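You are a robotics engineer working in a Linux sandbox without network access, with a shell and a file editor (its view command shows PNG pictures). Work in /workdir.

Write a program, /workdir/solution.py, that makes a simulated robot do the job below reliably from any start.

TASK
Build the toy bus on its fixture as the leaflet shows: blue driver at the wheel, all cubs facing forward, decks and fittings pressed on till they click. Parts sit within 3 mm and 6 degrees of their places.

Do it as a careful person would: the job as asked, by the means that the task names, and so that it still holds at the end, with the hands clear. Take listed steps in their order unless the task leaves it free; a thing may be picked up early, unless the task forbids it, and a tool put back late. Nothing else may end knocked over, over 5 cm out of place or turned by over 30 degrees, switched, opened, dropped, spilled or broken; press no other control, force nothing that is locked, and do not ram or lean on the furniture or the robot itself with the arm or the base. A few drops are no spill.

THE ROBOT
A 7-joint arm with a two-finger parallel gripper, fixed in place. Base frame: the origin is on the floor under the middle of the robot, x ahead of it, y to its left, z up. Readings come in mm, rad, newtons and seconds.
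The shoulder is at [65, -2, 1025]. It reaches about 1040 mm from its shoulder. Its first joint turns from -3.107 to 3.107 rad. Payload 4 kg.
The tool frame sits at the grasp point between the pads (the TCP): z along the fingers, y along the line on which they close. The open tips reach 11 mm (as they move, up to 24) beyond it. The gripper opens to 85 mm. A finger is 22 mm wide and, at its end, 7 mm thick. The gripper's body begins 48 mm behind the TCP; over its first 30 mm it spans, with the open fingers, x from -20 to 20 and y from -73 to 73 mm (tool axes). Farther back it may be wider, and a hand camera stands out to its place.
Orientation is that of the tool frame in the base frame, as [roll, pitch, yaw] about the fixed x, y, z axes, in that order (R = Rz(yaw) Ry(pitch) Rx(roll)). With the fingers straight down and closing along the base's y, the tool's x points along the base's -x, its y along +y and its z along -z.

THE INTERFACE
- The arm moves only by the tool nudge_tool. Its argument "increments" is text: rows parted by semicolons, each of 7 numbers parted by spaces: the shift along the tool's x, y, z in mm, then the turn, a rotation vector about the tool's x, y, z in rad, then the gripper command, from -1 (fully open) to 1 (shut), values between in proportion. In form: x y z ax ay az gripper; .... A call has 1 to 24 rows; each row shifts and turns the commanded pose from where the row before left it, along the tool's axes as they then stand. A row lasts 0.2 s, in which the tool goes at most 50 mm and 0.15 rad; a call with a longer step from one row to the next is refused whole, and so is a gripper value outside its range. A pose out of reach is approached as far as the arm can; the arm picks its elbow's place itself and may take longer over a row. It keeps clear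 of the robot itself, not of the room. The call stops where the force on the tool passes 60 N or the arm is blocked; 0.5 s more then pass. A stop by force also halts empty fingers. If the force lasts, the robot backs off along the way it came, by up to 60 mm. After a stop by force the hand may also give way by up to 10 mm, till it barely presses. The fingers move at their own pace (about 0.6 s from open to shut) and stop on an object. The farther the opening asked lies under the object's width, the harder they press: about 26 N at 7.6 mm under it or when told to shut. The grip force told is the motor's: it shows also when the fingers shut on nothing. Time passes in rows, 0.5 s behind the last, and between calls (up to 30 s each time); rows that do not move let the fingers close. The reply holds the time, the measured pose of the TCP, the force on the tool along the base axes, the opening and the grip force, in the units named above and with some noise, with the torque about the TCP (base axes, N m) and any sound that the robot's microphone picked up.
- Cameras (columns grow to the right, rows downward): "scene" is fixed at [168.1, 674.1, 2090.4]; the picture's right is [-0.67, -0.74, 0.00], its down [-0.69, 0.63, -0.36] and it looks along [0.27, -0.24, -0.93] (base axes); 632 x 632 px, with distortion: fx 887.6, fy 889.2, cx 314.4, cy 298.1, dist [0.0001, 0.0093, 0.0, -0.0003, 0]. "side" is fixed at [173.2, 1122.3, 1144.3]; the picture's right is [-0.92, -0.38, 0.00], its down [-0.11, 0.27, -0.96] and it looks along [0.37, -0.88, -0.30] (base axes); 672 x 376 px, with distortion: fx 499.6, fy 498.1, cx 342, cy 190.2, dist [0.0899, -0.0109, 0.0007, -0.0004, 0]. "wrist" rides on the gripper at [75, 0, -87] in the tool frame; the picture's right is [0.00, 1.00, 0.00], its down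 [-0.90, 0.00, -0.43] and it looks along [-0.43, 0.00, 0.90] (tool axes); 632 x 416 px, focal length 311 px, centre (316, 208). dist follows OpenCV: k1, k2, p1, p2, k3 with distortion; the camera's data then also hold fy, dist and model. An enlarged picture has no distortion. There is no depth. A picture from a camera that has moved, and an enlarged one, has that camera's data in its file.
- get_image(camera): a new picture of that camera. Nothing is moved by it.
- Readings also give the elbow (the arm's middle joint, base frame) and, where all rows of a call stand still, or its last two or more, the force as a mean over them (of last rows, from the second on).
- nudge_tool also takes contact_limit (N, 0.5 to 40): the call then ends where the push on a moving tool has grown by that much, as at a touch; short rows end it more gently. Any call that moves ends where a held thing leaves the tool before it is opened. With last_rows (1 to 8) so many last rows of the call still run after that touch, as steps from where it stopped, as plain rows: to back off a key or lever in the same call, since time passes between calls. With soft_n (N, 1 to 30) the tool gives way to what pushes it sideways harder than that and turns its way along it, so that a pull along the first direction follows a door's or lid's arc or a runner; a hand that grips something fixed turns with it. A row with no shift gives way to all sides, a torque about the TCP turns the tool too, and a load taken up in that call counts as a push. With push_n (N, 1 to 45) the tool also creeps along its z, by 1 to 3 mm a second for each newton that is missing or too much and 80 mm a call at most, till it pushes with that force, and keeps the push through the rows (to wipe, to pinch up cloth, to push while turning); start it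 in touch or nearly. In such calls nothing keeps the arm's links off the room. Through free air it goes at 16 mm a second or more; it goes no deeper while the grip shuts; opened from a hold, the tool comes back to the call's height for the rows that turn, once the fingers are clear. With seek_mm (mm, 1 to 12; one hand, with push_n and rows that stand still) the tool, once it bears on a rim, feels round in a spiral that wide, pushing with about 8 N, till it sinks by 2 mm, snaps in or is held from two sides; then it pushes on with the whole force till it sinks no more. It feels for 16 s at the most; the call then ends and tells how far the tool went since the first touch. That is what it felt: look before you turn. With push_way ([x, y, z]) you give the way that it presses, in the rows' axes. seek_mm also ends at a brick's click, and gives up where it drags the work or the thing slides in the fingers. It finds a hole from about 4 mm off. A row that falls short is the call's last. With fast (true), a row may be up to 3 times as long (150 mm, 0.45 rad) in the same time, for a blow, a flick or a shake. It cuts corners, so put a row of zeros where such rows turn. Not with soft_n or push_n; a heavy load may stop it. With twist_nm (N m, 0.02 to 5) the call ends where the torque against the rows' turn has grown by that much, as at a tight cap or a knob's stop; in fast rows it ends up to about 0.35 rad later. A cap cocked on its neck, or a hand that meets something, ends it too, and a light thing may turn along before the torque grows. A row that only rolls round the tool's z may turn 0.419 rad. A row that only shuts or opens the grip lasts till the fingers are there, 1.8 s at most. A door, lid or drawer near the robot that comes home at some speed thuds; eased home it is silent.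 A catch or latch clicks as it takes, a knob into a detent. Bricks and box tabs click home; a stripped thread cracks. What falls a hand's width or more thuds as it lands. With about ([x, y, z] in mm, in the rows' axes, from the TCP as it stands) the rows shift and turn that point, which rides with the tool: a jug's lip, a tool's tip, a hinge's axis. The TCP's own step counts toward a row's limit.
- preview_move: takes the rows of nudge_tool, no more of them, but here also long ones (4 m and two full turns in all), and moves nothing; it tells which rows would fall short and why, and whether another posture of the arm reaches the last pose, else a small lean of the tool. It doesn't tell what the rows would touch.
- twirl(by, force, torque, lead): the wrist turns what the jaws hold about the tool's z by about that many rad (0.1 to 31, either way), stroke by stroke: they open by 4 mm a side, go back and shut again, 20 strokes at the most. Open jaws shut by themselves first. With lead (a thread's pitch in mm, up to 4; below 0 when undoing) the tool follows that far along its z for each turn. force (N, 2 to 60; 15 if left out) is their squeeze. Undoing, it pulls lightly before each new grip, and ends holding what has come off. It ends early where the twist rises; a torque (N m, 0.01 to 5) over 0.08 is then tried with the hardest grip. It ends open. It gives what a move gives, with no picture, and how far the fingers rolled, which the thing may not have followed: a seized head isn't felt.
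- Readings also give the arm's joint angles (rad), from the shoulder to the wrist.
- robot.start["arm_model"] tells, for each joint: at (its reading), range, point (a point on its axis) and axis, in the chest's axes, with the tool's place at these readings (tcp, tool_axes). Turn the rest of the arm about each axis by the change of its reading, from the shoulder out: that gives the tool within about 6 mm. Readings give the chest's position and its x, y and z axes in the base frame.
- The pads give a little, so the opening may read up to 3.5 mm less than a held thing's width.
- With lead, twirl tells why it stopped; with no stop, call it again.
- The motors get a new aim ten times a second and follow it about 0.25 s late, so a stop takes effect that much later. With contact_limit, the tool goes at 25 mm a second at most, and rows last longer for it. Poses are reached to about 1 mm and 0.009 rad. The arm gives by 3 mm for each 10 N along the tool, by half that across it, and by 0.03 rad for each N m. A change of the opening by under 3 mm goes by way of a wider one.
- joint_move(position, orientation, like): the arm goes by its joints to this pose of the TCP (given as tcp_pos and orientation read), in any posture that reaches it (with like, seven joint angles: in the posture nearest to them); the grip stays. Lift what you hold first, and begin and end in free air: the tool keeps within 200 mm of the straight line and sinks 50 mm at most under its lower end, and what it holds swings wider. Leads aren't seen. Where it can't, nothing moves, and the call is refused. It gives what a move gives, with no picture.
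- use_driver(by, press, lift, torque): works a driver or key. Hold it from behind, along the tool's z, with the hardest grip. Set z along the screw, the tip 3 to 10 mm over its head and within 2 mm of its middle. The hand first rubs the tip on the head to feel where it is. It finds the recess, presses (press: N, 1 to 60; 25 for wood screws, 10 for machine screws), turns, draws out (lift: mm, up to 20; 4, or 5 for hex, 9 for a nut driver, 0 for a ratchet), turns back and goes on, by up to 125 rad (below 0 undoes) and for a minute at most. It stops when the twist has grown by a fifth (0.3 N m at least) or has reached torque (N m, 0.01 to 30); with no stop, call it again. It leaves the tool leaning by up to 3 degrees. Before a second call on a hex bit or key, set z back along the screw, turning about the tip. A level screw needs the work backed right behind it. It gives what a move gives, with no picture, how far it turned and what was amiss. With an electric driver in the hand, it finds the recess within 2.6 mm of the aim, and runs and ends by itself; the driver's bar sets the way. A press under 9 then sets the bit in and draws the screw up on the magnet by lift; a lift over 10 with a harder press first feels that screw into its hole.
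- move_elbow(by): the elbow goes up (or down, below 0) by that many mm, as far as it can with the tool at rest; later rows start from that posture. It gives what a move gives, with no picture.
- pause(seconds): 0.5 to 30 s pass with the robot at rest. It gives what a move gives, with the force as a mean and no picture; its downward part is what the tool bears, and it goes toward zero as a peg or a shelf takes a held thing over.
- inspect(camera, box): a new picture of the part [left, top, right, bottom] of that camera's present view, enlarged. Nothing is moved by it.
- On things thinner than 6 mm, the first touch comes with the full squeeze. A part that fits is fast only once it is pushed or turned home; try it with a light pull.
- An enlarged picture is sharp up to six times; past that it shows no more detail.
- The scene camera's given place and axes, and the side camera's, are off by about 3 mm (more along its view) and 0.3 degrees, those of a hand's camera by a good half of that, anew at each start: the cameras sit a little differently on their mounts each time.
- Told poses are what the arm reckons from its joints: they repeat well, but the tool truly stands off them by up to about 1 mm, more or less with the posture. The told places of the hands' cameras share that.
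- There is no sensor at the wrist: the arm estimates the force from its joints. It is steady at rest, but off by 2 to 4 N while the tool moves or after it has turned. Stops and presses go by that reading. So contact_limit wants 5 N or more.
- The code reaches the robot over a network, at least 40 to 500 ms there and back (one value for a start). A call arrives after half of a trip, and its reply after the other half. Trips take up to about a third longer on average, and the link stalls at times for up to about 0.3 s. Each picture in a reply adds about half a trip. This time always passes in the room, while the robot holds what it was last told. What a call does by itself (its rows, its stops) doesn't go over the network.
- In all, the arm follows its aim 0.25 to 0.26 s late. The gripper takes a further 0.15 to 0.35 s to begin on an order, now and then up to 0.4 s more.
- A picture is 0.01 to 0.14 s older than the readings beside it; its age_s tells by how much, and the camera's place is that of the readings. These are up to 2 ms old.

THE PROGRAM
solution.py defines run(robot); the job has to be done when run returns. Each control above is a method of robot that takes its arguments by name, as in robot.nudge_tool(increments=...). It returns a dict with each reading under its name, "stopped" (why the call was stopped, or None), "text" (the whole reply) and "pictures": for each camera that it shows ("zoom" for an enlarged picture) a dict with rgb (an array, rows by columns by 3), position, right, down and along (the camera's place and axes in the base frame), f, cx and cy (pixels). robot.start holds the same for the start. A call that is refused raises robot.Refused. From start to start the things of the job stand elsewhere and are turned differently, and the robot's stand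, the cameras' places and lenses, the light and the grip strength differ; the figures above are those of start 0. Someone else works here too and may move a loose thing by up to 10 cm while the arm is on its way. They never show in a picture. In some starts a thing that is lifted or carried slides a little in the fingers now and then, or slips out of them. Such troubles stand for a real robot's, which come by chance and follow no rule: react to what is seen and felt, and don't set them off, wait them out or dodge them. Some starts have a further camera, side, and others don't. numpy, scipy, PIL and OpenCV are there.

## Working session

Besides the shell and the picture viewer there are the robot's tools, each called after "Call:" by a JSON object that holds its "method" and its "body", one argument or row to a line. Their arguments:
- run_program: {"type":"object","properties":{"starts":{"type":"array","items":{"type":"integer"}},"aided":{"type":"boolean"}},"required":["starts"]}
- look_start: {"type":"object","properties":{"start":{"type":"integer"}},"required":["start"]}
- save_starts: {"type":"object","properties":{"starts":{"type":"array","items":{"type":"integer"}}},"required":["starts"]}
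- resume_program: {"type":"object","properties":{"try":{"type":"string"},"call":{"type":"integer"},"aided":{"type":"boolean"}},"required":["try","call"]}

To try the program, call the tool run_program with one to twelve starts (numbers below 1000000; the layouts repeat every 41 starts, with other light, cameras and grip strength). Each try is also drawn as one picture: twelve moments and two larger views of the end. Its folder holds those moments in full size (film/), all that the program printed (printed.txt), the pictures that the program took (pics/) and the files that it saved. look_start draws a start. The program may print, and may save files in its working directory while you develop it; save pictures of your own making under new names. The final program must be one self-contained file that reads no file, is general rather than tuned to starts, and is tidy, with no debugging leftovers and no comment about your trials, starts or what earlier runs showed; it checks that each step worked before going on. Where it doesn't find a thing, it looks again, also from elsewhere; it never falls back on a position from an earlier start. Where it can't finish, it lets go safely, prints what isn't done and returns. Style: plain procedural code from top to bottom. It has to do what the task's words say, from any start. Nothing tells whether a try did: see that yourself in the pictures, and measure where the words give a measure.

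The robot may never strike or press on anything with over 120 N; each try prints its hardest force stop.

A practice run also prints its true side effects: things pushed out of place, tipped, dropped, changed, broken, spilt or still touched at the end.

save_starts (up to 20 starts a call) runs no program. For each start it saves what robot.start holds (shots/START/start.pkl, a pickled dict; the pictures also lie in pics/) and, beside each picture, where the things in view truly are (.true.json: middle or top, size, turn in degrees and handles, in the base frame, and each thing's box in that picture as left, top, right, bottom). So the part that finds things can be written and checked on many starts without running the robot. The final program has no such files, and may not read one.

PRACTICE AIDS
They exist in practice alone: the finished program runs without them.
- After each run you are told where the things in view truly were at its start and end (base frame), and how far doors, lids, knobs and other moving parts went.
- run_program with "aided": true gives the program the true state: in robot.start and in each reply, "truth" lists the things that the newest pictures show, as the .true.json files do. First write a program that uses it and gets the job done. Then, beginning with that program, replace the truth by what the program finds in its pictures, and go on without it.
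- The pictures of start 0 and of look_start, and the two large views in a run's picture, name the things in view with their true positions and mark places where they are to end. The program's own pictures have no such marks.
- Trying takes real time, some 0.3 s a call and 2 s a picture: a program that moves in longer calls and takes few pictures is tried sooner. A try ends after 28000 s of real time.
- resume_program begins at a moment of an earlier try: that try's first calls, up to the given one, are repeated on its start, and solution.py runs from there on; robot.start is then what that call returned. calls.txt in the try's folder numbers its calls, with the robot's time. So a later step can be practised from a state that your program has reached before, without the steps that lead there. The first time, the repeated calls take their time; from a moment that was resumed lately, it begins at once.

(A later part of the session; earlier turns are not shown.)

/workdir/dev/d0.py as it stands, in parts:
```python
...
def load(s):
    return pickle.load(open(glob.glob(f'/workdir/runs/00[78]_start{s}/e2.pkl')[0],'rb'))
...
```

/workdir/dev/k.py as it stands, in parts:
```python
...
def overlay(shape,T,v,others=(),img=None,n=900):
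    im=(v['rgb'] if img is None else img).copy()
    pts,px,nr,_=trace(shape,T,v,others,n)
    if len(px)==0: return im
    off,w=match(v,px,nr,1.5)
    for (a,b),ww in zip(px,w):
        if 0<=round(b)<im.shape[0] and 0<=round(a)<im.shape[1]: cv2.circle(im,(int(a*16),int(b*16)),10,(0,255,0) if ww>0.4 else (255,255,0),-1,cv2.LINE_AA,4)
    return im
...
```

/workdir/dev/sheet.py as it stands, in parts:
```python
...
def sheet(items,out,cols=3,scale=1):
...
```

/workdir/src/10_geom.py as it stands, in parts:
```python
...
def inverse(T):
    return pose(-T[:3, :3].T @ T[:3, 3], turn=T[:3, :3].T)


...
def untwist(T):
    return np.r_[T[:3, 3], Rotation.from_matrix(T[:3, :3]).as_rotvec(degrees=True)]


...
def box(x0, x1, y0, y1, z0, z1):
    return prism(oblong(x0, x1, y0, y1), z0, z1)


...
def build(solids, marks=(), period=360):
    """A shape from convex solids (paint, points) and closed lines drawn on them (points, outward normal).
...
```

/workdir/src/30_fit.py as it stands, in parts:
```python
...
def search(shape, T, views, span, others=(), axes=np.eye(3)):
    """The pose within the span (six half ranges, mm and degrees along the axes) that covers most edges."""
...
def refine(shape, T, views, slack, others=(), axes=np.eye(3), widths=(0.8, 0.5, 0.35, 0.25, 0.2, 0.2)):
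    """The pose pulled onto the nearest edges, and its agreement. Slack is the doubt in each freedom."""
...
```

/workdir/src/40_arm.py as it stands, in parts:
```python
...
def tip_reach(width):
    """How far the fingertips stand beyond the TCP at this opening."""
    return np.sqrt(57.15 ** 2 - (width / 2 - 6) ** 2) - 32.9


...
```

```bash
cd /workdir; cat src/20_shapes.py src/30_fit.py
```

```text
# ---------------------------------------------------------------- the things (x forward, z up from the foot)

UP = (0, 0, 1)


def nosed(half_length, half_width, corner):
    x, y = half_length, half_width
    return np.array([[-x, -y], [x - corner, -y], [x, corner - y], [x, y - corner], [x - corner, y], [-x, y]])


def peg(x, y, radius, z0, z1):
    return lathe([(radius, z0), (radius, z1 - 1), (radius - 1, z1)], x, y, 12)


def flat(outline, z):
    return at_height(outline, z), UP


def facing_front(outline, x):
    return np.c_[np.full(len(outline), float(x)), outline], (1, 0, 0)


def on_both_sides(outline, y):
    return [(np.insert(outline, 1, side * y, axis=1), (0, side, 0)) for side in (-1, 1)]


def fixture_shape():
    solids = [("grey", box(-111.7, 111.7, -51.8, 51.8, 0, 6)), ("grey", box(-87.5, 87.5, -21.8, 21.8, 6, 15.7))]
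    walls = [(-85.6, 0, 180, 26.2), (85.6, 0, 0, 14.1)]
    for side in (-1, 1):
        walls += [(-80.3, side * 26.6, side * 90, 5), (79.5, side * 20.5, side * 45, 8.3)]
        solids += [("grey", box(side * 111.7, side * 134.2, -12, 12, 0, 5.8)),
                   ("grey", lathe([(5.1, 5.8), (5.1, 6.7)], side * 124.4, 0, 16))]
    for x, y, yaw, half in walls:
        section = [(0, 6), (3.8, 6), (3.8, 20.9), (1.3, 20.9), (0, 19.1)]
        solids.append(("black", apply(pose((x, y, 0), yaw), [[a, b, z] for a, z in section for b in (-half, half)])))
    arrow = np.array([[15.8, -45.6], [27.2, -41.1], [15.8, -36.6]])
    return build(solids, [flat(oblong(-30, 30, -48.1, -34.1), 6), flat(arrow, 6)])


def stand_shape():
    solids = [("grey", box(-62, 62, -42, 42, 0, 3))]
    for s in (-1, 1):
        solids += [("grey", box(s * 62, s * 84.2, -12, 12, 0, 3)), ("grey", lathe([(5, 3), (5, 6)], s * 74.2, 0, 16))]
        solids += [("grey", box(s * 31 + t * 12, s * 31 + t * 16, -42, 42, 3, 6.4)) for t in (-1, 1)]
    return build(solids, period=180)


def leaflet_shape():
    lean = pose(turn=Rotation.from_euler("y", -60, degrees=True).as_matrix())
    return build([("white", apply(lean, box(0, 303, -210, 210, 0, 2)))])


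def chassis_shape():
    solids = [("blue", prism(nosed(85, 26, 12), 0.4, 8)), ("blue", peg(71, 0, 2.9, 8, 19)),
              ("blue", peg(-74, 0, 2.9, 8, 19))]
    prong = [(2.45, 8), (5.8, 8), (5.8, 21), (4.3, 21), (2.45, 18.3)]
    for s in (-1, 1):
        solids += [("blue", box(s * 20.5, s * 23, -12.5, 12.5, 8, 11.9)),
                   ("blue", box(-20.5, 20.5, s * 12.5, s * 15, 8, 11.9))]
        for t in (-1, 1):
            solids.append(("blue", box(s * 52 - 2.45, s * 52 + 2.45, t * 17, t * 22, 8, 12.8)))
            solids += [("blue", np.array([[s * 52 + u * a, t * y, z] for a, z in prong for y in (17, 22)]))
                       for u in (-1, 1)]
    return build(solids)


def wheel_set_shape():
    def turned(profile, n):
        return lathe(profile, n=n)[:, [0, 2, 1]] + [0, 0, 20]

    solids = [("white", turned([(6, -15.1), (6, 15.1)], 16)), ("grey", turned([(2, -28.2), (2, 28.2)], 10))]
    marks = []
    for s in (-1, 1):
        solids.append(("black", turned([(18.3, s * 28.2), (19.9, s * 29.8), (19.9, s * 36.2), (18.3, s * 37.9)], 32)))
        marks += [(turned([(12.45, s * 28.2)], 24), (0, -s, 0)), (turned([(12.45, s * 37.9)], 24), (0, s, 0))]
    return build(solids, marks, 180)


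def lower_deck_shape():
    solids = [("red", prism(nosed(85, 26, 12), 0.3, 30)), ("red", peg(41, 0, 2.4, 30, 37.2))]
    for side in (-1, 1):
        solids += [("red", peg(x, side * 19, 2.9, 30, 38.2)) for x in (-76, 44)]
        solids.append(("red", peg(67, side * 11, 2.4, 30, 37.2)))
    return build(solids, [flat(circle(12.4, x, 0, 32), 30) for x in (-52, -17, 18)])


def upper_deck_shape():
    outline = np.vstack([circle(5.4, x, y, 16) for x in (-63.7, 63.7) for y in (-20.7, 20.7)])
    marks = [flat(circle(12.1, x, 0, 32), 16) for x in (-39, -6, 27)]
    marks += [flat(circle(3.4, x, y, 16), 16) for x in (-60, 60) for y in (-19, 19)]
    marks += [flat(oblong(42.3, 52.3, -14.2, 14.2), 16), *on_both_sides(oblong(-60, 60, 5.2, 9), 26.1)]
    return build([("yellow", prism(outline, 0.4, 16))], marks)


def bonnet_shape():
    grille = [facing_front(oblong(-10, 10, z - 1.15, z + 1.15), 14) for z in (4.1, 7.95, 11.8)]
    return build([("yellow", prism(nosed(14, 23.9, 10.7), 0.3, 14.8)), ("yellow", peg(1.4, 0, 2.45, 14.8, 22.2))],
                 grille)


def petals(spread, z, radius, thickness):
    return [("purple", ball(level(36 + 72 * k) * spread + [0, 0, z], (radius, radius, thickness), 10))
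            for k in range(5)]


def steering_wheel_shape():
    a = np.linspace(-np.pi / 2, np.pi / 2, 7)
    spokes = [(apply(pose(yaw=yaw), at_height(oblong(0.6, 6.4, -1, 1), 15.2)), UP) for yaw in (0, 120, 240)]
    return build([("grey", lathe([(6, 0), (6, 1.2), (4.8, 3.9)])), ("grey", lathe([(4.8, 3), (4.8, 11.3)])),
                  ("grey", lathe(zip(7.9 + 1.6 * np.cos(a), 14.4 + 1.6 * np.sin(a)), n=30))],
                 [flat(circle(6.3, n=30), 14.6), *spokes], 120)


def pillar_shape():
    return build([("white", lathe([(6.9, 0), (6.9, 9), (5.55, 10.7)])), ("white", lathe([(5.55, 10), (5.55, 42)])),
                  ("white", lathe([(5.55, 41), (6.6, 41.8), (6.6, 42.1)])),
                  ("white", lathe([(3, 42), (3, 49), (2, 50.1)], n=16))], period=0)


def cub_shape():
    a = np.linspace(0, np.pi / 2, 5)
    middle, radii = np.array([0, 0, 28.7]), np.array([10.4, 12.4, 11.3])
    solids = [("shirt", lathe([(9.5, 0.3), (10.5, 1.3), *zip(4.4 + 6.1 * np.cos(a), 14.8 + 6.1 * np.sin(a))])),
              ("cream", ball(middle, radii, 20)), ("cream", ball((9.2, 0, 26.1), (2.7, 4.45, 3.2), 10)),
              *petals(3.75, 39.9, 3, 2.55)]
    marks = [facing_front(circle(1.35, 0, z, 8), 10.5) for z in (9, 13.5)]
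    marks.append(facing_front(circle(1, n=8) * [1.2, 0.7] + [0, 27.3], 11.8))
    for side in (-1, 1):
        solids.append(("cream", ball((0, side * 9.5, 34.8), (2, 3.4, 3.4), 12)))
        eye = circle(1, n=8) * [0.7, 0.85] + [side * 4.85, 31.7]
        eye = np.c_[10.55 * np.sqrt(1 - (((eye - middle[1:]) / radii[1:]) ** 2).sum(1)), eye]
        marks.append((eye, (eye.mean(0) - middle) / radii ** 2))
    return build(solids, marks)


SHAPES = {
    "fixture": fixture_shape(),
    "stand": stand_shape(),
    "leaflet": leaflet_shape(),
    "chassis": chassis_shape(),
    "ballast": build([("grey", box(-19.9, 19.9, -11.8, 11.8, 0.2, 13))], period=180),
    "wheel set": wheel_set_shape(),
    "lower deck": lower_deck_shape(),
    "steering wheel": steering_wheel_shape(),
    "cub": cub_shape(),
    "bonnet": bonnet_shape(),
    "flower": build([("purple", lathe([(6.05, 0.2), (6.05, 10.6)])), *petals(5.3, 12, 4.05, 3.45)], period=72),
    "pillar": pillar_shape(),
    "upper deck": upper_deck_shape(),
    "windscreen": build([("grey", box(-4, 4, -13, 13, 0.2, 11)), ("cyan", box(-1.85, 1.85, -16.6, 16.6, 11.7, 30.5))],
                        period=180),
}


# ---------------------------------------------------------------- fitting shapes to pictures

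def project(view, points):
    p = apply(inverse(view["pose"]), points)
    return p[..., :2] / np.maximum(p[..., 2:], 1e-3) * view["f"] + view["centre"]


def on_level(view, pixels, z):
    """Where the rays through these pixels meet the height z."""
    flat = (np.asarray(pixels, float) - view["centre"]) / view["f"]
    rays = np.concatenate([flat, np.ones_like(flat[..., :1])], -1) @ view["pose"][:3, :3].T
    eye = view["pose"][:3, 3]
    return eye + rays * (z - eye[2]) / rays[..., 2:]


def inside(view, pixels, border=2):
    rows, columns = view["rgb"].shape[:2]
    return ((pixels >= border) & (pixels <= [columns - 1 - border, rows - 1 - border])).all(-1)


def sample(image, pixels):
    pixels = np.ascontiguousarray(pixels, np.float32)
    return cv2.remap(image, pixels, None, cv2.INTER_LINEAR, borderMode=cv2.BORDER_REPLICATE)


def slopes(view):
    """The picture's gradients of brightness and of two colour differences, and the level of their noise."""
    if "slopes" not in view:
        log = np.log(cv2.GaussianBlur(view["rgb"].astype(np.float32), (0, 0), 1.1) + 25)
        mixed = log @ np.array([[1 / 3, 1, 0.5], [1 / 3, -1, 0.5], [1 / 3, 0, -1]], np.float32)
        gx, gy = cv2.Scharr(mixed, -1, 1, 0) / 32, cv2.Scharr(mixed, -1, 0, 1) / 32
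        view["slopes"] = gx, gy, 0.004 + 2 * np.median(np.linalg.norm(gx[::3, ::3], axis=2))
    return view["slopes"]


def edge_peaks(view, pixels, normals, reach):
    """Offsets (pixels along the normals) and strengths (0 to 1) of the picture's edges near these points."""
    gx, gy, noise = slopes(view)
    steps = np.arange(-reach - 1, reach + 2)
    line = pixels[:, None] + steps[:, None] * normals[:, None]
    nx, ny = normals[:, None, :1], normals[:, None, 1:]
    sx, sy = sample(gx, line), sample(gy, line)
    across = np.linalg.norm(sx * nx + sy * ny, axis=2)
    lengthwise = np.linalg.norm(sy * nx - sx * ny, axis=2)
    left, mid, right = across[:, :-2], across[:, 1:-1], across[:, 2:]
    clean = np.maximum(mid - 1.5 * lengthwise[:, 1:-1], 0)
    strength = clean ** 2 / (clean ** 2 + noise ** 2) * clean ** 0.15 / 0.05 ** 0.15
    strength *= (mid >= left) & (mid > right) & inside(view, line[:, 1:-1])
    shift = 0.5 * (left - right) / np.minimum(left - 2 * mid + right, -1e-9)
    return steps[1:-1] + np.clip(shift, -0.5, 0.5), np.minimum(strength, 1.0)


def trace(shape, T, view, others=(), count=400):
    """The shape's visible edge points: base frame places, pixels, normals in the picture, and their source."""
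    eye = view["pose"][:3, 3]
    pairs, part = edge_samples(shape, apply(inverse(T), eye), count)
    a, b = apply(T, shape["corners"][pairs.T])
    points = a + (b - a) * part[:, None]
    pixels = project(view, points)
    normals = unit(project(view, points + 0.1 * unit(b - a)) - pixels) @ np.array([[0, 1], [-1, 0]])
    keep = inside(view, pixels, 4)
    if "seen" in view:
        keep[keep] = view["seen"][tuple(pixels[keep].astype(int).T[::-1])]
    keep[keep] = ~hidden(points[keep], eye, [(shape, T), *others, *view["blockers"]])
    return points[keep], pixels[keep], normals[keep], (pairs[keep], part[keep])


def sensitivity(view, points, normals, frame):
    """Pixels that edge points move along their normals for each mm and degree that they move in the frame."""
    base, local = project(view, points), apply(inverse(frame), points)
    moved = [project(view, apply(frame @ twist(step), local)) for step in np.eye(6) * 0.01]
    return np.stack([((m - base) * normals).sum(1) / 0.01 for m in moved], 1)


def pixels_per_mm(view, point):
    return view["f"] / np.linalg.norm(point - view["pose"][:3, 3])


def pivot(shape, T, axes):
    return pose(apply(T, shape["middle"]), turn=axes)


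def search(shape, T, views, span, others=(), axes=np.eye(3)):
    """The pose within the span (six half ranges, mm and degrees along the axes) that covers most edges."""
    span, frame = np.array(span, float), pivot(shape, T, axes)
    traced = []
    for view in views:
        points, pixels, normals, _ = trace(shape, T, view, others, 260)
        if len(points) > 10:
            traced.append((view, pixels, normals, sensitivity(view, points, normals, frame),
                           pixels_per_mm(view, frame[:3, 3])))
    if not traced:
        return T
    effect = np.max([np.percentile(np.abs(J), 85, axis=0) / scale for *_, J, scale in traced], 0) * span
    pitch = 0.3
    while np.prod(2 * np.ceil(effect / pitch) + 1) > 25000:
        pitch *= 1.1
    ranges = [np.linspace(-s, s, 2 * int(np.ceil(e / pitch)) + 1) for s, e in zip(span, effect)]
    steps = np.stack(np.meshgrid(*ranges), -1).reshape(-1, 6).astype(np.float32)
    score = np.zeros(len(steps))
    for view, pixels, normals, J, scale in traced:
        reach = int((np.abs(J) @ span).max()) + 2
        _, strength = edge_peaks(view, pixels, normals, reach)
        width = max(1.0, 0.7 * pitch * scale)
        near = strength.copy()
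        for k in range(1, min(int(2.5 * width) + 1, reach)):
            fade = np.exp(-0.5 * (k / width) ** 2)
            near[:, k:] = np.maximum(near[:, k:], fade * strength[:, :-k])
            near[:, :-k] = np.maximum(near[:, :-k], fade * strength[:, k:])
        index = (steps @ J.T.astype(np.float32) + (reach + 0.5)).astype(np.int32)
        index += np.arange(len(J), dtype=np.int32) * near.shape[1]
        score += near.astype(np.float32).ravel()[index].sum(1)
    score *= 1 - 0.03 * (steps ** 2 / np.maximum(span, 1e-6) ** 2).mean(1)
    return frame @ twist(steps[score.argmax()].astype(float)) @ inverse(frame) @ T


def match(view, pixels, normals, width):
    """For each point, the offset of the best edge within about the width, and how well it agrees (0 to 1)."""
    offsets, strength = edge_peaks(view, pixels, normals, int(3 * width) + 1)
    weight = strength * np.exp(-0.5 * (offsets / width) ** 2)
    rows, best = np.arange(len(pixels)), weight.argmax(1)
    return offsets[rows, best], weight[rows, best]


def refine(shape, T, views, slack, others=(), axes=np.eye(3), widths=(0.8, 0.5, 0.35, 0.25, 0.2, 0.2)):
    """The pose pulled onto the nearest edges, and its agreement. Slack is the doubt in each freedom."""
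    slack, total, agreement = np.maximum(slack, 1e-4), np.zeros(6), 0.0
    for width in widths:
        frame = pivot(shape, T, axes)
        normal, target, weights = np.diag(1 / slack ** 2), -total / slack ** 2, []
        for view in views:
            points, pixels, normals, _ = trace(shape, T, view, others)
            if len(points) < 10:
                continue
            scale = pixels_per_mm(view, frame[:3, 3])
            offset, weight = match(view, pixels, normals, max(width * scale, 1.0))
            J = sensitivity(view, points, normals, frame) / scale
            normal = normal + 2 * J.T @ (J * weight[:, None])
            target = target + 2 * J.T @ (weight * offset / scale)
            weights.append(weight)
        if not weights:
            return T, 0.0
        step = np.linalg.solve(normal, target)
        total += step
        T = frame @ twist(step) @ inverse(frame) @ T
        agreement = np.concatenate(weights).mean()
    return T, agreement
```

```bash
cd /workdir; cat src/35_find.py src/40_arm.py
```

```text
# ---------------------------------------------------------------- finding things on the table

HUES = {"red": (340, 372, 0.35), "orange": (8, 32, 0.5), "yellow": (32, 62, 0.3), "green": (95, 170, 0.3),
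        "cyan": (170, 208, 0.15), "blue": (200, 245, 0.35), "purple": (255, 305, 0.22)}
SHIRTS = ("blue", "green", "orange")

# What there is to find, in the order of the search: how many, and what gives each away.
STOCK = {"leaflet": (1, "print"), "chassis": (1, "blue"), "lower deck": (1, "red"), "upper deck": (1, "yellow"),
         "wheel set": (2, "dark"), "fixture": (1, "bulk"), "stand": (1, "bulk"), "bonnet": (1, "yellow"),
         "cub": (6, "purple"), "flower": (1, "purple"), "windscreen": (1, "cyan"), "steering wheel": (1, "dark"),
         "pillar": (4, "edges"), "ballast": (1, "edges")}
FURNITURE = ("leaflet", "stand", "fixture")


def pixel_grid(columns, rows):
    return np.stack(np.meshgrid(columns, rows), -1)


def stitch(tiles, whole, zoom=3):
    """One sharp view from enlarged pictures of a fixed camera, each shaded like the whole picture."""
    size = tuple(zoom * n for n in whole["rgb"].shape[1::-1])
    view = dict(whole, f=whole["f"] * zoom, centre=(whole["centre"] + 0.5) * zoom - 0.5, rgb=cv2.resize(whole["rgb"], size))
    for tile in tiles:
        shape = tile["rgb"].shape[1::-1]
        grid = pixel_grid(*[(np.arange(40) + 0.5) * n / 40 - 0.5 for n in shape])
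        there = sample(cv2.blur(whole["rgb"], (3, 3)), (grid - tile["centre"]) * whole["f"] / tile["f"] + whole["centre"])
        gain = median_filter((there + 1.0) / (sample(cv2.blur(tile["rgb"], (9, 9)), grid) + 1.0), (9, 9, 1))
        rgb = np.clip(tile["rgb"] * cv2.resize(cv2.blur(gain, (5, 5)), shape), 0, 255).astype(np.uint8)
        ratio = view["f"] / tile["f"]
        cv2.warpAffine(rgb, np.c_[np.eye(2) * ratio, view["centre"] - ratio * tile["centre"]], size, view["rgb"],
                       cv2.INTER_LINEAR, cv2.BORDER_TRANSPARENT)
    return view


def paint_maps(rgb, table):
    """For each paint, where the picture shows it, judged against the colour of the table."""
    hue, strength, light = cv2.split(cv2.cvtColor((rgb / table).astype(np.float32), cv2.COLOR_RGB2HSV))
    maps = {name: ((hue - low) % 360 < high - low) & (strength > least) & (light > 0.25)
            for name, (low, high, least) in HUES.items()}
    maps.update(black=(light < 0.8) & (strength < 0.4), white=(light > 1.1) & (strength < 0.25),
                grey=strength < 0.25, shirt=np.any([maps[name] for name in SHIRTS], 0),
                cream=(light > 0.9) & (strength > 0.06) & (strength < 0.4) & (hue > 10) & (hue < 70))
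    return maps


def table_colour(view, point):
    if "bare" not in view:
        return np.full(3, np.median(view["rgb"][::8, ::8]))
    return sample(view["bare"]["rgb"], project(view["bare"], point)[None, None])[0, 0]


def from_above(view, middle, radius, scale):
    """The view as if its camera looked straight down, cut to a square round the middle; scale is pixels a mm."""
    eye, size = view["pose"][:3, 3], 2 * int(radius * scale) + 1
    top = dict(pose=pose(eye, turn=np.diag([1.0, -1, -1])), f=scale * (eye[2] - middle[2]), centre=np.zeros(2),
               blockers=view["blockers"], table=table_colour(view, middle))
    top["centre"] = size // 2 - project(top, middle)
    fine = max(1, round(pixels_per_mm(view, middle) / scale))
    grid = pixel_grid(*[(np.arange(size * fine) + 0.5) / fine - 0.5] * 2)
    pixels = project(view, on_level(top, grid, middle[2]))
    top["rgb"] = cv2.resize(sample(view["rgb"], pixels), (size, size), interpolation=cv2.INTER_AREA)
    top["seen"] = inside(view, pixels[::fine, ::fine])
    return top


def paint_samples(shape, T, view, others=()):
    """Pixels spread over the shape, by the paint that should show there."""
    eye, corners = view["pose"][:3, 3], project(view, apply(T, shape["corners"]))
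    pixels = pixel_grid(*np.linspace(corners.min(0), corners.max(0), 20).T).reshape(-1, 2)
    pixels = pixels[inside(view, pixels)]
    points, back = on_level(view, pixels, T[2, 3] - 100), inverse(T)
    depth, solid = first_hits(shape, apply(back, eye), apply(back, points), 0.3)
    keep = solid >= 0
    keep[keep] = ~hidden(eye + (points[keep] - eye) * depth[keep, None], eye, [*others, *view["blockers"]])
    paints = shape["paints"][solid]
    found = {name: pixels[keep & (paints == name)] for name in set(shape["paints"])}
    return {name: there for name, there in found.items() if len(there) >= max(2, 0.07 * keep.sum())}


def paint_share(maps, pixels):
    return maps[tuple(np.round(pixels).astype(int).T[::-1])].mean()


def sweep(shape, turns, view, seed, reach, others=()):
    """The likeliest few poses, each in one of the turns, resting at the seed's height and within reach of it."""
    scale = min(2.4, 40 / shape["radius"])
    top = from_above(view, seed, reach + 1.6 * shape["radius"] + 10 / scale, scale)
    gx, gy, noise = slopes(top)
    maps = {name: cv2.blur(there * top["seen"].astype(np.float32), (3, 3)) for name, there in paint_maps(top["rgb"], top["table"]).items()}
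    for k in range(8):
        x, y, _ = level(22.5 * k).astype(np.float32)
        clean = np.maximum(np.linalg.norm(gx * x + gy * y, axis=2) - 1.5 * np.linalg.norm(gy * x - gx * y, axis=2), 0)
        maps[k] = clean / (clean + noise) * top["seen"]
    n, everywhere = int(reach * scale), np.ones_like(top["seen"])

    def gather(keys, pixels):
        total = np.zeros((2 * n + 1, 2 * n + 1), np.float32)
        for key, (x, y) in zip(keys, np.round(pixels).astype(int)):
            total += maps[key][y - n:y + n + 1, x - n:x + n + 1]
        return total / max(len(pixels), 1)

    best = []
    for turn in turns:
        T = pose(seed - turn @ shape["middle"], turn=turn)
        T[2, 3] = seed[2] - (shape["corners"] @ turn[2]).min() - 0.2
        _, pixels, normals, _ = trace(shape, T, dict(top, seen=everywhere), others, 140)
        keep = inside(top, pixels, n + 1)
        edges = gather(np.round(np.degrees(np.arctan2(*normals[keep].T[::-1])) / 22.5).astype(int) % 8, pixels[keep])
        paints = [gather([name] * len(there), there[inside(top, there, n + 1)])
                  for name, there in paint_samples(shape, T, top, others).items()]
        score = edges * (0.3 + sum(paints) / max(len(paints), 1))
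        y, x = np.unravel_index(score.argmax(), score.shape)
        shrink = 1 - shape["middle"][2] / (view["pose"][2, 3] - seed[2])
        best.append((score.max(), pose(np.array([x - n, n - y, 0]) * shrink / scale) @ T))
    likely = []
    for _, T in sorted(best, key=lambda pair: -pair[0]):
        if len(likely) < 3 and all(np.trace(T[:3, :3].T @ other[:3, :3]) < 2.9 for other in likely):
            likely.append(T)
    return likely


def turns_of(shape, rests):
    period = shape["period"]
    return [pose(yaw=yaw)[:3, :3] @ rest for rest in rests
            for yaw in np.arange(0, max(period, 1) if rest[2, 2] > 0.99 else 360, 6 if shape["radius"] > 50 else 15)]


def resting_turns(shape):
    """The turns in which the shape may lie after a fall: on its head and on each side."""
    hull, turns = ConvexHull(shape["corners"] - shape["skin"].mean(0)).equations, []
    for way in [(0, 0, 1), (1, 0, 0), (-1, 0, 0), (0, 1, 0), (0, -1, 0)][:5 if shape["period"] == 360 else 4]:
        face = hull[np.argmax(hull[:, :3] @ way / -hull[:, 3]), :3]
        axis = np.cross(face, [0, 0, -1]) + [1e-9, 0, 0]
        turns.append(Rotation.from_rotvec(unit(axis) * np.arccos(np.clip(-face[2], -1, 1))).as_matrix())
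    return turns


def judge(shape, T, view, others=()):
    """The pose pulled onto the picture's edges, and how well edges and paints bear it out (0 to 1)."""
    scale = min(pixels_per_mm(view, T[:3, 3]), 300 / shape["radius"])
    top = from_above(view, apply(T, shape["middle"]), 1.2 * shape["radius"] + 12, scale)
    doubt = max(1.5, shape["radius"] / 25)
    T = search(shape, T, [top], (doubt, doubt, 0, 0, 0, 4 if shape["period"] else 0), others)
    T, agreement = refine(shape, T, [top], (5, 5, 0, 0, 0, 8), others, widths=np.geomspace(0.8, 0.4, 4) * max(1, doubt / 4))
    maps = paint_maps(top["rgb"], top["table"])
    shares = [paint_share(maps[name], there) for name, there in paint_samples(shape, T, top, others).items()]
    return T, agreement * (0.3 + 0.7 * np.mean(shares or [0]))


def shirt_votes(T, view, others=()):
    """How much of a cub's shirt shows each of the shirt colours."""
    there = paint_samples(SHAPES["cub"], T, view, others).get("shirt", np.zeros((0, 2)))
    maps = paint_maps(sample(view["rgb"], there[None]), table_colour(view, T[:3, 3])) if len(there) else {}
    return {name: maps[name].sum() / (len(there) + 10) if maps else 0.0 for name in SHIRTS}


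def table_top(top):
    """The bare table's pixels in a view from above (the largest plain area), and those that it surrounds."""
    gx, gy, noise = slopes(top)
    rough = np.sqrt((gx ** 2 + gy ** 2).sum(2)) > 2 * noise
    plain = top["seen"] & (distance_transform_edt(~rough) > 3)
    _, labels, stats, _ = cv2.connectedComponentsWithStats(plain.astype(np.uint8), connectivity=4)
    plain = labels == 1 + stats[1:, cv2.CC_STAT_AREA].argmax()
    closed = distance_transform_edt(distance_transform_edt(~np.pad(plain, 40)) < 32)[40:-40, 40:-40] > 31
    return plain, binary_fill_holes(closed | plain) & top["seen"]


def spread(image, sigma):
    """A wide blur, done on a smaller copy."""
    step = max(1.0, sigma / 3)
    small = cv2.resize(image.astype(np.float32), None, fx=1 / step, fy=1 / step, interpolation=cv2.INTER_AREA)
    return cv2.resize(cv2.GaussianBlur(small, (0, 0), sigma / step), image.shape[1::-1])


def blot(mask, view, thing):
    """Clears the pixels of the mask that the thing accounts for."""
    shape, T = SHAPES[thing["kind"]], thing["T"]
    rim = int((5 + shape["radius"] ** 2 / 8000) * pixels_per_mm(view, T[:3, 3]))
    for solid in shape["solids"]:
        outline = cv2.convexHull(np.round(project(view, apply(T, solid))).astype(np.int32))
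        cv2.polylines(cv2.fillConvexPoly(mask, outline, 0), [outline], True, 0, rim)


def as_blockers(things):
    return [(SHAPES[thing["kind"]], thing["T"]) for thing in things]


def skin_of(thing):
    return apply(thing["T"], SHAPES[thing["kind"]]["skin"])


def clashes(thing, things):
    """Whether the thing would stand partly inside any of the things."""
    points = skin_of(thing)[::3]
    for shape, T in as_blockers(things):
        local = apply(inverse(T), points)
        local = local[np.linalg.norm(local - shape["middle"], axis=1) < shape["radius"]]
        if sum(((local @ planes[:, :3].T + planes[:, 3]).max(1) < -0.7).sum() for planes in shape["planes"]) > 0.02 * len(points):
            return True
    return False


def best_near(kind, view, seed, things, fallen):
    """The best fitting thing of this kind near the seed, with its score."""
    shape = SHAPES[kind]
    turns = turns_of(shape, [np.eye(3)] + (resting_turns(shape) if fallen and kind not in FURNITURE else []))
    near = as_blockers(thing for thing in things if np.linalg.norm(thing["T"][:3, 3] - seed) < 200)
    if kind == "leaflet":
        turns = [turn for turn in turns if turn[:, 0] @ unit(seed * [1, 1, 0]) > 0.5]
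        for reach in (200, 120):
            seed = np.r_[apply(sweep(shape, turns, view, seed, reach)[0], shape["middle"])[:2], seed[2]]
    guesses = sweep(shape, turns, view, seed, min(0.8 * shape["radius"] + 6, 80), near if kind == "stand" else ())
    judged = sorted((judge(shape, T, view, near) for T in guesses), key=lambda pair: -pair[1])
    if shape["period"] == 360 and kind != "leaflet":
        judged.append(judge(shape, judged[0][0] @ pose(yaw=180), view, near))
    found = [dict(kind=kind, T=T, score=score) for T, score in judged]
    return max((thing for thing in found if not clashes(thing, things)), key=lambda thing: thing["score"],
               default=dict(score=0))


def lacking(things):
    counts = {kind: count - sum(thing["kind"] == kind for thing in things) for kind, (count, _) in STOCK.items()}
    return {kind: count for kind, count in counts.items() if count > 0}


def find_things(view, middle, radius, things, fallen=False):
    """Adds to the things those of the stock that are lacking and show in the view, near this middle of the table."""
    top = from_above(view, middle, radius, 0.8)
    plain, table = table_top(top)
    bare = spread(top["rgb"] * plain[..., None], 50) + 0.01 * np.median(top["rgb"][plain], 0)
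    view["bare"] = dict(top, rgb=(bare / (spread(plain, 50)[..., None] + 0.01)).astype(np.float32))
    signs = paint_maps(top["rgb"], view["bare"]["rgb"])
    gx, gy, noise = slopes(top)
    edges = np.sqrt((gx ** 2 + gy ** 2).sum(2)) > 4 * noise
    signs.update(edges=edges, bulk=~plain, dark=signs["black"] & edges,
                 print=edges * spread(signs["white"], 8) * (top["seen"] & ~table & (distance_transform_edt(~table) < 200)))
    free = table.astype(np.float32)
    for thing in things:
        blot(free, top, thing)
    for kind, count in lacking(things).items():
        shape, untried, doubtful = SHAPES[kind], np.ones_like(free), []
        for _ in range(count + (2 if shape["radius"] > 40 else 10)):
            shown = signs[STOCK[kind][1]] * (1 if kind == "leaflet" else free)
            density = (spread(shown, 0.35 * shape["radius"]) - spread(shown, 1.2 * shape["radius"])) * untried
            y, x = np.unravel_index(density.argmax(), density.shape)
            if density[y, x] < 0.01 or kind not in lacking(things):
                break
            cv2.circle(untried, (int(x), int(y)), int(0.55 * shape["radius"]), 0, -1)
            seed = on_level(top, (x, y), middle[2] + shape["middle"][2])
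            seed[2] = middle[2] + (3 if kind == "wheel set" and not fallen else 0)
            thing = best_near(kind, view, seed, things, fallen)
            DBG.append((kind, thing["score"], 0))
            if thing["score"] > 0.6:
                things.append(thing)
                blot(free, top, thing)
            elif thing["score"] > 0.3:
                doubtful.append(thing)
                cv2.circle(untried, np.int32(project(top, apply(thing["T"], shape["middle"]))), int(shape["radius"]), 0, -1)
        for thing in sorted(doubtful, key=lambda thing: -thing["score"]):
            if kind in lacking(things) and not clashes(thing, things):
                things.append(thing)
                blot(free, top, thing)
    return top, plain, table, free


# ---------------------------------------------------------------- the arm and the hand camera

CAMERA = pose((75, 0, -87), turn=np.array([[0, 1, 0], [-0.9023, 0, -0.431], [-0.431, 0, 0.9023]]).T)
STATE = {}


def aim(place, heading, lean=(0, 0, 0)):
    """The tool pointing down with its x (the camera's side) along the heading, leant by a rotation vector."""
    turn = Rotation.from_rotvec(lean, degrees=True) * Rotation.from_euler("xz", [180, heading], degrees=True)
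    return pose(place, turn=turn.as_matrix())


def heading_and_lean(T):
    axis = np.cross([0, 0, -1], T[:3, 2])
    lean = unit(axis) * np.degrees(np.arctan2(np.linalg.norm(axis), -T[2, 2]))
    return yaw_of(Rotation.from_rotvec(-lean, degrees=True).as_matrix() @ T[:3, :3]), lean


def wrist_of(T):
    """The wrist's place as seen from the shoulder."""
    return T[:3, 3] - STATE["hand_length"] * T[:3, 2] - STATE["shoulder"]


def bearing(v):
    return np.degrees(np.arctan2(v[1], v[0]))


def roll_of(T):
    """About where the last joint stands for this tool pose."""
    return wrap(heading_and_lean(T)[0] - bearing(wrist_of(T)))


def note(reply):
    STATE["tool"] = pose(reply["tcp_pos"], turn=Rotation.from_euler("xyz", reply["orientation"]).as_matrix())
    STATE["reply"], STATE["width"] = reply, reply["gripper_width"]
    return reply


def send(steps, **options):
    """Runs rows of six numbers (mm and degrees in the tool's axes) with the present grip order."""
    for first in range(0, len(steps), 24):
        rows, aimed = [], STATE["aimed"]
        for step in steps[first:first + 24]:
            rows.append(" ".join("%.5f" % v for v in [*step[:3], *np.radians(step[3:]), STATE["grip"]]))
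            aimed = aimed @ twist(step)
        reply = note(STATE["robot"].nudge_tool(increments="; ".join(rows), **options))
        # The arm doesn't tell its commanded pose: it is reckoned here and drawn toward the readings.
        off = untwist(inverse(aimed) @ STATE["tool"])
        astray = reply["stopped"] or np.abs(off).max() > 2.5
        STATE["aimed"] = aimed @ twist(off * (1.0 if astray else 0.25))
        if reply["stopped"]:
            break
    return reply


def steps_through(goals, stride):
    """Rows from the present pose through the goals, turning the way that the last joint allows."""
    steps, here = [], STATE["aimed"]
    last_joint = np.degrees(STATE["reply"]["joint angles"][6])
    heading = bearing(wrist_of(here)) + last_joint + wrap(roll_of(here) - last_joint)
    for goal in goals:
        start, lean = here[:3, 3], heading_and_lean(here)[1]
        shift, tilt = goal[:3, 3] - start, heading_and_lean(goal)[1] - lean
        turn = bearing(wrist_of(goal)) + roll_of(goal) - heading
        n = int(max(np.linalg.norm(shift) / stride, np.hypot(turn, np.linalg.norm(tilt)) / 8)) + 1
        for t in np.arange(1, n + 1) / n:
            there = aim(start + t * shift, heading + t * turn, lean + t * tilt)
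            steps.append(untwist(inverse(here) @ there))
            here = there
        heading += turn
    return steps


def move(*goals, stride=45.0, **options):
    return send(steps_through(goals, stride) + [np.zeros(6)], **options)


def set_grip(width):
    STATE["grip"] = float(np.clip(1 - width / 42.5, -1, 1))
    return send([np.zeros(6)])


def tip_reach(width):
    """How far the fingertips stand beyond the TCP at this opening."""
    return np.sqrt(57.15 ** 2 - (width / 2 - 6) ** 2) - 32.9


def make_view(picture, mount=np.eye(4)):
    axes = np.stack([picture["right"], picture["down"], picture["along"]], 1)
    told = pose(picture["position"], turn=Rotation.from_matrix(axes).as_matrix())
    return dict(rgb=picture["rgb"], told=told, pose=told @ mount, f=picture["f"],
                centre=np.array([picture["cx"], picture["cy"]]) - 0.5, blockers=[])


def enlarge(camera, whole, points, margin, mount):
    """An enlarged picture of the part of a camera's whole view that holds these points."""
    size = np.array(whole["rgb"].shape[1::-1], float)
    pixels = project(whole, points)
    low, high = np.clip(pixels.min(0), 0, size), np.clip(pixels.max(0), 0, size)
    room = 2 * margin * pixels_per_mm(whole, points.mean(0))
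    span = size * np.clip(((high - low + room) / size).max(), 1 / 6, 1)
    corner = np.clip((low + high - span) / 2, 0, size - span)
    reply = STATE["robot"].inspect(camera=camera, box=[int(round(v)) for v in [*corner, *(corner + span)]])
    return make_view(reply["pictures"]["zoom"], mount)


def hand_view(points, margin=6.0):
    whole = dict(STATE["wrist"], pose=STATE["tool"] @ CAMERA @ STATE["mount"])
    view = enlarge("wrist", whole, np.atleast_2d(points), margin, STATE["mount"])
    view["tool"] = view["told"] @ inverse(CAMERA)
    return view


def begin(robot):
    model = robot.start["arm_model"]
    points = np.array(model["point"])
    STATE.clear()
    STATE.update(robot=robot, grip=-1.0, mount=np.eye(4), wrist=make_view(robot.start["pictures"]["wrist"]),
                 shoulder=points[1] + robot.start["chest position"],
                 hand_length=np.linalg.norm(model["tcp"] - points[5]))
    note(robot.start)
    STATE["aimed"] = STATE["tool"]
```

```bash
cd /workdir; cat dev/e1.py; echo ------; cat dev/e2.py; echo -----; cat dev/k.py; echo -----; cat dev/d0.py; echo ----; cat dev/t1.py dev/mk.sh dev/all.sh; ls -la dev/worlds.pkl; cat /tmp/w.txt; ps aux | grep python | head
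```

```text
import pickle
np.set_printoptions(precision=2,suppress=True,linewidth=160)
def run(robot):
    begin(robot); out={}
    STATE['mount']=twist(np.array([-1.182,-1.238,2.383,0.037,-0.277,-0.055]))
    def err(G,tag=''):
        T=STATE['tool']; print(tag,T[:3,3]-G[:3,3],Rotation.from_matrix(T[:3,:3]@G[:3,:3].T).as_rotvec(degrees=True),STATE['reply']['force'],STATE['reply']['stopped'])
    G=aim((450,190,900),90); move(G); err(G,'arrive')
    for i in range(2): send([np.zeros(6)]*2); err(G,'hold')
    for i in range(3): move(G); err(G,'fix')
    for z in (880,870,860,850):
        G=aim((450,190,z),90); move(G,stride=5); err(G,'down')
    for d in [(0.5,0),(1,0),(0.5,0),(0,0),(0,.5),(0,1),(0,.5),(0,0)]:
        G=aim((450+d[0],190+d[1],850),90); move(G); err(G,'step%s'%(d,))
    side=make_view(robot.start['pictures']['side']); c=side['pose'][:3,3]; print('side',c,side['pose'][:3,2])
    P=np.array([330,420,930.]); h=bearing(c-P)
    for hh in (h+180,h-90):
      move(aim(P,hh))
      for w in (85,55,25,0):
        set_grip(w); v=enlarge('side',side,np.array([P+[0,0,130],P-[0,0,30]]),5,np.eye(4)); v['tool']=STATE['tool']; v['w']=STATE['width']; out['g',hh-h,w]=v
        if hh==h+180:
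            v=hand_view(apply(STATE['tool'],[[0,-w/2-10,20],[0,w/2+10,-20]]),12); v['w']=STATE['width']; out['f',w]=v
    move(aim((400,300,850),0),aim((370,310,770),0))
    r=move(aim((370,310,755),0),stride=1,contact_limit=6); print(r['text']); print(robot.pause(seconds=0.5)['text'])
    move(aim((370,310,850),0))
    for n,xy,yaw,w,tip in [('bonnet',(305.2,58.8),79.9,48,6),('pillar',(374.5,152.9),90,12,33),('steering wheel',(333.1,234.1),90,19,9.5),('flower',(401.2,69.1),100,19,8),('lower deck',(444,413.5),85.7,52,12),('upper deck',(559,368),54,52,4),('blue cub',(526.4,233.2),-33.2,25,16)]:
        G=aim((*xy,740.7+tip+tip_reach(w)),yaw); U=pose((0,0,130))@G
        set_grip(w+14); move(U); move(pose((0,0,30))@G); move(G,stride=10); move(G)
        r=set_grip(0); print(n,r['gripper_width'],r['gripper_force'],r['force'])
        sh=SHAPES[n]; T=pose((*xy,740.7),yaw)
        out['h0',n]=hand_view(apply(T,sh['corners']))
        move(U); H=inverse(G)@T
        out['h1',n]=hand_view(apply(STATE['tool']@H,sh['corners']))
        if n!='blue cub':
          d=unit(c-P); d[2]=0; V=aim(P+[0,0,30],h-90,unit(np.cross([0,0,-1],d))*80)
          r=move(aim(P+[0,0,30],h-90),V); err(V,'show')
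          v=enlarge('side',side,apply(STATE['tool']@H,sh['corners']),5,np.eye(4)); v['T']=STATE['tool']@H; out['u',n]=v
          move(aim(P+[0,0,30],h-90),U)
        out['h2',n]=hand_view(apply(STATE['tool']@H,sh['corners']))
        move(pose((0,0,10))@G); move(G,stride=3); set_grip(w+14); move(U)
    pickle.dump(out,open('e1.pkl','wb'))
------
import pickle
def run(robot):
    begin(robot); out={'start':{k:v for k,v in robot.start.items()}}
    h=STATE['tool'][2,3]
    for tag,az in (('R',-55),('L',85)):
        P=STATE['shoulder']+level(az)*330+[0,0,10]
        move(aim(STATE['shoulder']+level(20)*380+[0,0,10],20),aim(P,az))
        out[tag,'reply']={k:v for k,v in STATE['reply'].items() if k not in('pictures',)}
        out[tag,'whole']=robot.get_image(camera='scene')['pictures']['scene']
        if tag=='R':
          for i in range(3):
            for j in range(3):
                out[tag,i,j]=robot.inspect(camera='scene',box=[i*210,j*210,i*210+212,j*210+212])['pictures']['zoom']
    for y in (450,150,-100):
        az=bearing([330,y]); P=STATE['shoulder']+level(az)*480+[0,0,-40]
        move(aim(P,az,unit(np.cross([0,0,-1],level(az)))*25))
        out['w',y]=robot.inspect(camera='wrist',box=[116,0,516,263])['pictures']['zoom']
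    pickle.dump(out,open('e2.pkl','wb'))
-----
import numpy as np, cv2, pickle, sys, time
from scipy.ndimage import binary_fill_holes, distance_transform_edt, median_filter
from scipy.spatial import ConvexHull
from scipy.spatial.transform import Rotation
sys.path.insert(0,'/workdir/dev')
from sheet import sheet
np.set_printoptions(precision=2,suppress=True,linewidth=160)
for f in ['10_geom','30_fit']: exec(open(f'/workdir/src/{f}.py').read())
def mkview(p,E=np.eye(4)):
    R=np.stack([p['right'],p['down'],p['along']],1); U,_,Vt=np.linalg.svd(R)
    told=pose(p['position'],turn=U@Vt)
    return dict(rgb=p['rgb'],told=told,pose=told@E,f=p['f'],centre=np.array([p['cx'],p['cy']])-0.5,blockers=[])
def overlay(shape,T,v,others=(),img=None,n=900):
    im=(v['rgb'] if img is None else img).copy()
    pts,px,nr,_=trace(shape,T,v,others,n)
    if len(px)==0: return im
    off,w=match(v,px,nr,1.5)
    for (a,b),ww in zip(px,w):
        if 0<=round(b)<im.shape[0] and 0<=round(a)<im.shape[1]: cv2.circle(im,(int(a*16),int(b*16)),10,(0,255,0) if ww>0.4 else (255,255,0),-1,cv2.LINE_AA,4)
    return im
def bundle(objs,E,widths,fitE=True,prior=1.0):
    """objs: dicts with fn, P, free, T, views, slack"""
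    for width in widths:
        cols=6; rows=[]
        for o in objs:
            o['c0']=cols; cols+=6+len(o['free'])
        N=np.zeros((cols,cols)); b=np.zeros(cols)
        N[np.arange(6),np.arange(6)]=1/np.array([3,3,3,.3,.3,.3])**2 if fitE else 1e12
        for o in objs:
            so,ma=o['fn'](o['P']); sh=build(so,ma); o['shape']=sh
            V=[]
            for k in o['free']:
                P=dict(o['P']); P[k]+=0.01; so,ma=o['fn'](P)
                V.append(np.vstack([p for _,p in so]+[p for p,_ in ma]))
            T=o['T']; fr=pivot(sh,T,np.eye(3)); o['fr']=fr; o['w']=[]
            c0=o['c0']; idx=np.r_[0:6,c0:c0+6+len(V)]
            N[idx[6:],idx[6:]]+=1/np.r_[np.maximum(o['slack'],1e-5),np.full(len(V),prior)]**2
            for v in o['views']:
                v['pose']=v['told']@E
                pts,px,nr,(pairs,part)=trace(sh,T,v,(),700)
                if len(px)<10: continue
                sc=pixels_per_mm(v,fr[:3,3])
                off,w=match(v,px,nr,max(1.0,width*sc))
                J=[-sensitivity(v,pts,nr,v['pose']),sensitivity(v,pts,nr,fr)]
                for Vk in V:
                    a,bb=apply(T,Vk[pairs.T]); q=project(v,a+(bb-a)*part[:,None])
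                    J.append((((q-px)*nr).sum(1)/0.01)[:,None])
                J=np.hstack(J)/sc
                N[np.ix_(idx,idx)]+=J.T@(J*w[:,None]); b[idx]+=J.T@(w*off/sc); o['w'].append(w.mean())
        d=np.linalg.solve(N,b)
        E=E@twist(d[:6])
        for o in objs:
            c0=o['c0']; o['T']=o['fr']@twist(d[c0:c0+6])@inverse(o['fr'])@o['T']
            for i,k in enumerate(o['free']): o['P'][k]+=d[c0+6+i]
    for o in objs:
        for v in o['views']: v['pose']=v['told']@E
        print(o['name'],o['T'][:3,3],'%.2f'%yaw_of(o['T']),np.array(o['w']),' '.join('%s=%.2f'%(k,o['P'][k]) for k in o['free']))
    print('E',untwist(E).round(3).tolist())
    return E
-----
exec(open('/workdir/dev/k.py').read())
import glob
def load(s):
    return pickle.load(open(glob.glob(f'/workdir/runs/00[78]_start{s}/e2.pkl')[0],'rb'))
import json
exec(open('/workdir/src/20_shapes.py').read())
DBG=[]
exec(open('/workdir/src/35_find.py').read())
def mosaic(s):
    d=load(s)
    return stitch([mkview(d['R',i,j]) for i in range(3) for j in range(3)], mkview(d['R','whole']))
def truth(s):
    return json.load(open(glob.glob(f'/workdir/shots/{s}/pics/*scene*.true.json')[0]))
----
exec(open('/workdir/dev/d0.py').read())
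NM={'bus chassis':'chassis','ballast weight':'ballast','deck pillar':'pillar'}
it=[]
for s in map(int,sys.argv[1:]):
    v=mosaic(s); things=[]; DBG.clear(); t=time.time()
    top,plain,table,free=find_things(v,np.array([600,200,740.]),650,things)
    print('==',s,'%.1fs'%(time.time()-t),len(things))
    line={}
    for k,sc,p in DBG: line.setdefault(k,[]).append(sc)
    print('  '.join('%s %s'%(k[:5],' '.join('%.2f'%x for x in x)) for k,x in line.items()))
    errs=[]
    for th in truth(s)['things']:
        k='cub' if 'cub' in th['name'] else NM.get(th['name'],th['name'])
        c=[x for x in things if x['kind']==k]
        if not c: print('  MISSING',th['name']); continue
        b=min(c,key=lambda x:np.linalg.norm(x['T'][:2,3]-th['centre'][:2]))
        e=b['T'][:2,3]-th['centre'][:2]; per=SHAPES[k]['period']
        dy=wrap(yaw_of(b['T'])+(90 if k=='cub' else 0)-th['yaw'],per) if per else 0
        errs.append((th['name'],e,dy,b))
    m=np.median([e for _,e,_,_ in errs],0); fx=[x for x in things if x['kind']=='fixture']; lf=[x for x in things if x['kind']=='leaflet']; print('  offset',m,'fixture',[(x['T'][:2,3]-m,round(yaw_of(x['T']))) for x in fx],'leaflet',[(x['T'][:2,3]-m,round(yaw_of(x['T']))) for x in lf],lacking(things))
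    for n,e,dy,b in errs:
        extra=''
        if b['kind']=='cub':
            vo=shirt_votes(b['T'],v); 
            if max(vo,key=vo.get)!=n.split()[0] and max(vo.values())>0.02: extra=str({k:round(float(x),2) for k,x in vo.items()})
        if np.linalg.norm(e-m)>3 or (abs(dy)>10 and n[0]!='s') or extra: print('  OFF',n,e-m,'%.0f'%dy,extra)
    im=top['rgb'].copy(); im[~table]//=2; im[plain&(np.indices(plain.shape).sum(0)%9==0)]=(0,0,0)
    for th in things:
        _,px,_,_=trace(SHAPES[th['kind']],th['T'],top,count=int(SHAPES[th['kind']]['radius']*12))
        for a,b in px: im[int(round(b)),int(round(a))]=(0,255,0)
    it.append((s,im))
sheet(it,'dev/m%d.png'%(1 if int(sys.argv[1])<10 else 2),2 if len(it)<5 else 4,0.9 if len(it)<5 else 0.45)
#!/bin/bash
# usage: mk.sh extra.py  -> solution.py from src + extra
cd /workdir; cat src/*.py > solution.py; for f in "$@"; do cat $f >> solution.py; done; python3 -m py_compile solution.py
export OMP_NUM_THREADS=1 OPENBLAS_NUM_THREADS=1; cd /workdir; (python3 dev/t1.py 0 1 2 3 4 5 6 7 8 9 > /tmp/a.txt 2>&1 &  python3 dev/t1.py 10 11 12 13 14 15 16 17 18 19 > /tmp/b.txt 2>&1; wait); cat /tmp/a.txt /tmp/b.txt | sed 's/array(//g; s/0\.\([0-9][0-9]\) /\1 /g'
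-rw-r--r-- 1 agent agent 2813378 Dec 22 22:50 dev/worlds.pkl
agent     2854  0.0  0.0   4320  2588 ?        S    23:00   0:00 grep python
```

View /workdir/start0/pics/000_scene.png

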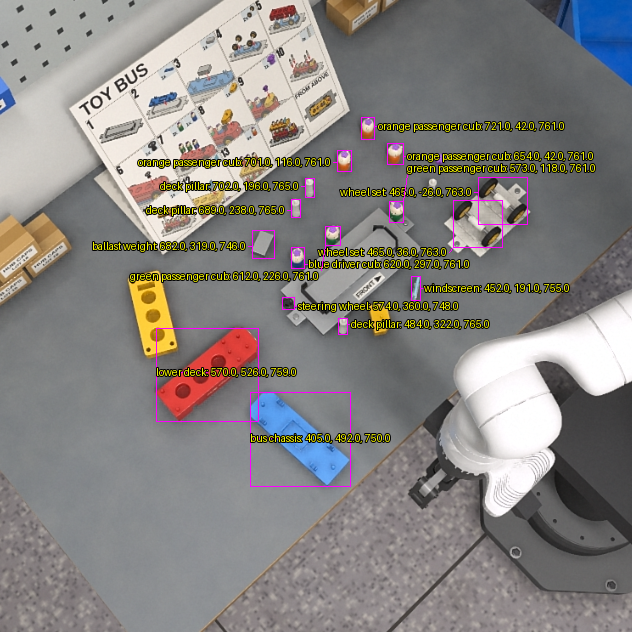

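```bash
cd /workdir; cat dev/sheet.py; cat > dev/t3.py <<'EOF'
exec(open('/workdir/dev/d0.py').read())
exec(open('/workdir/src/40_arm.py').read())
d=pickle.load(open('runs/006_start10/e1.pkl','rb'))
it=[]
for w in (85,55,25,0):
    v=d['f',w]; W=v['w']; tip=tip_reach(W)
    sh=build([("grey",box(-11,11,s*W/2,s*(W/2+7.5),tip-38,tip)) for s in (-1,1)])
    T=v['tool']; v['blockers']=[]
    print(w,W,untwist(inverse(v['told'])@v['pose']))
    F=search(sh,T,[v],(3,3,3,0,0,0),axes=T[:3,:3])
    F,a=refine(sh,F,[v],(3,3,3,0,0,0),axes=T[:3,:3])
    print(untwist(inverse(T)@F),a)
    it.append((w,overlay(sh,F,v)))
sheet(it,'dev/m1.png',2,1.0)
EOF
OMP_NUM_THREADS=1 python3 dev/t3.py
```

```text
import numpy as np, cv2
def sheet(items,out,cols=3,scale=1):
    ims=[cv2.resize(im[:,:,::-1].copy(),None,fx=scale,fy=scale,interpolation=cv2.INTER_AREA if scale<1 else cv2.INTER_CUBIC) for _,im in items]
    H=max(i.shape[0] for i in ims)+2; W=max(i.shape[1] for i in ims)+2
    rows=(len(ims)+cols-1)//cols
    M=np.zeros((rows*H,cols*W,3),np.uint8)
    for i,((k,_),im) in enumerate(zip(items,ims)):
        cv2.putText(im,str(k),(5,15),0,0.5,(0,255,255))
        M[i//cols*H:i//cols*H+im.shape[0],i%cols*W:i%cols*W+im.shape[1]]=im
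    cv2.imwrite(out,M)
85 85.2 [-1.18 -1.24  2.38  0.04 -0.28 -0.05]
[0.09 0.04 0.26 0.   0.   0.  ] 0.40002603021384053
55 55.3 [-1.18 -1.24  2.38  0.04 -0.28 -0.06]
[-0.01  0.06  0.29  0.    0.    0.  ] 0.4843618095243622
25 25.2 [-1.18 -1.24  2.38  0.04 -0.28 -0.05]
[ 0.66  0.02 -0.36 -0.    0.    0.  ] 0.47633192484990206
0 0.0 [-1.18 -1.24  2.38  0.04 -0.28 -0.06]
[ 0.05  0.76  0.18 -0.    0.   -0.  ] 0.302503356524759
```

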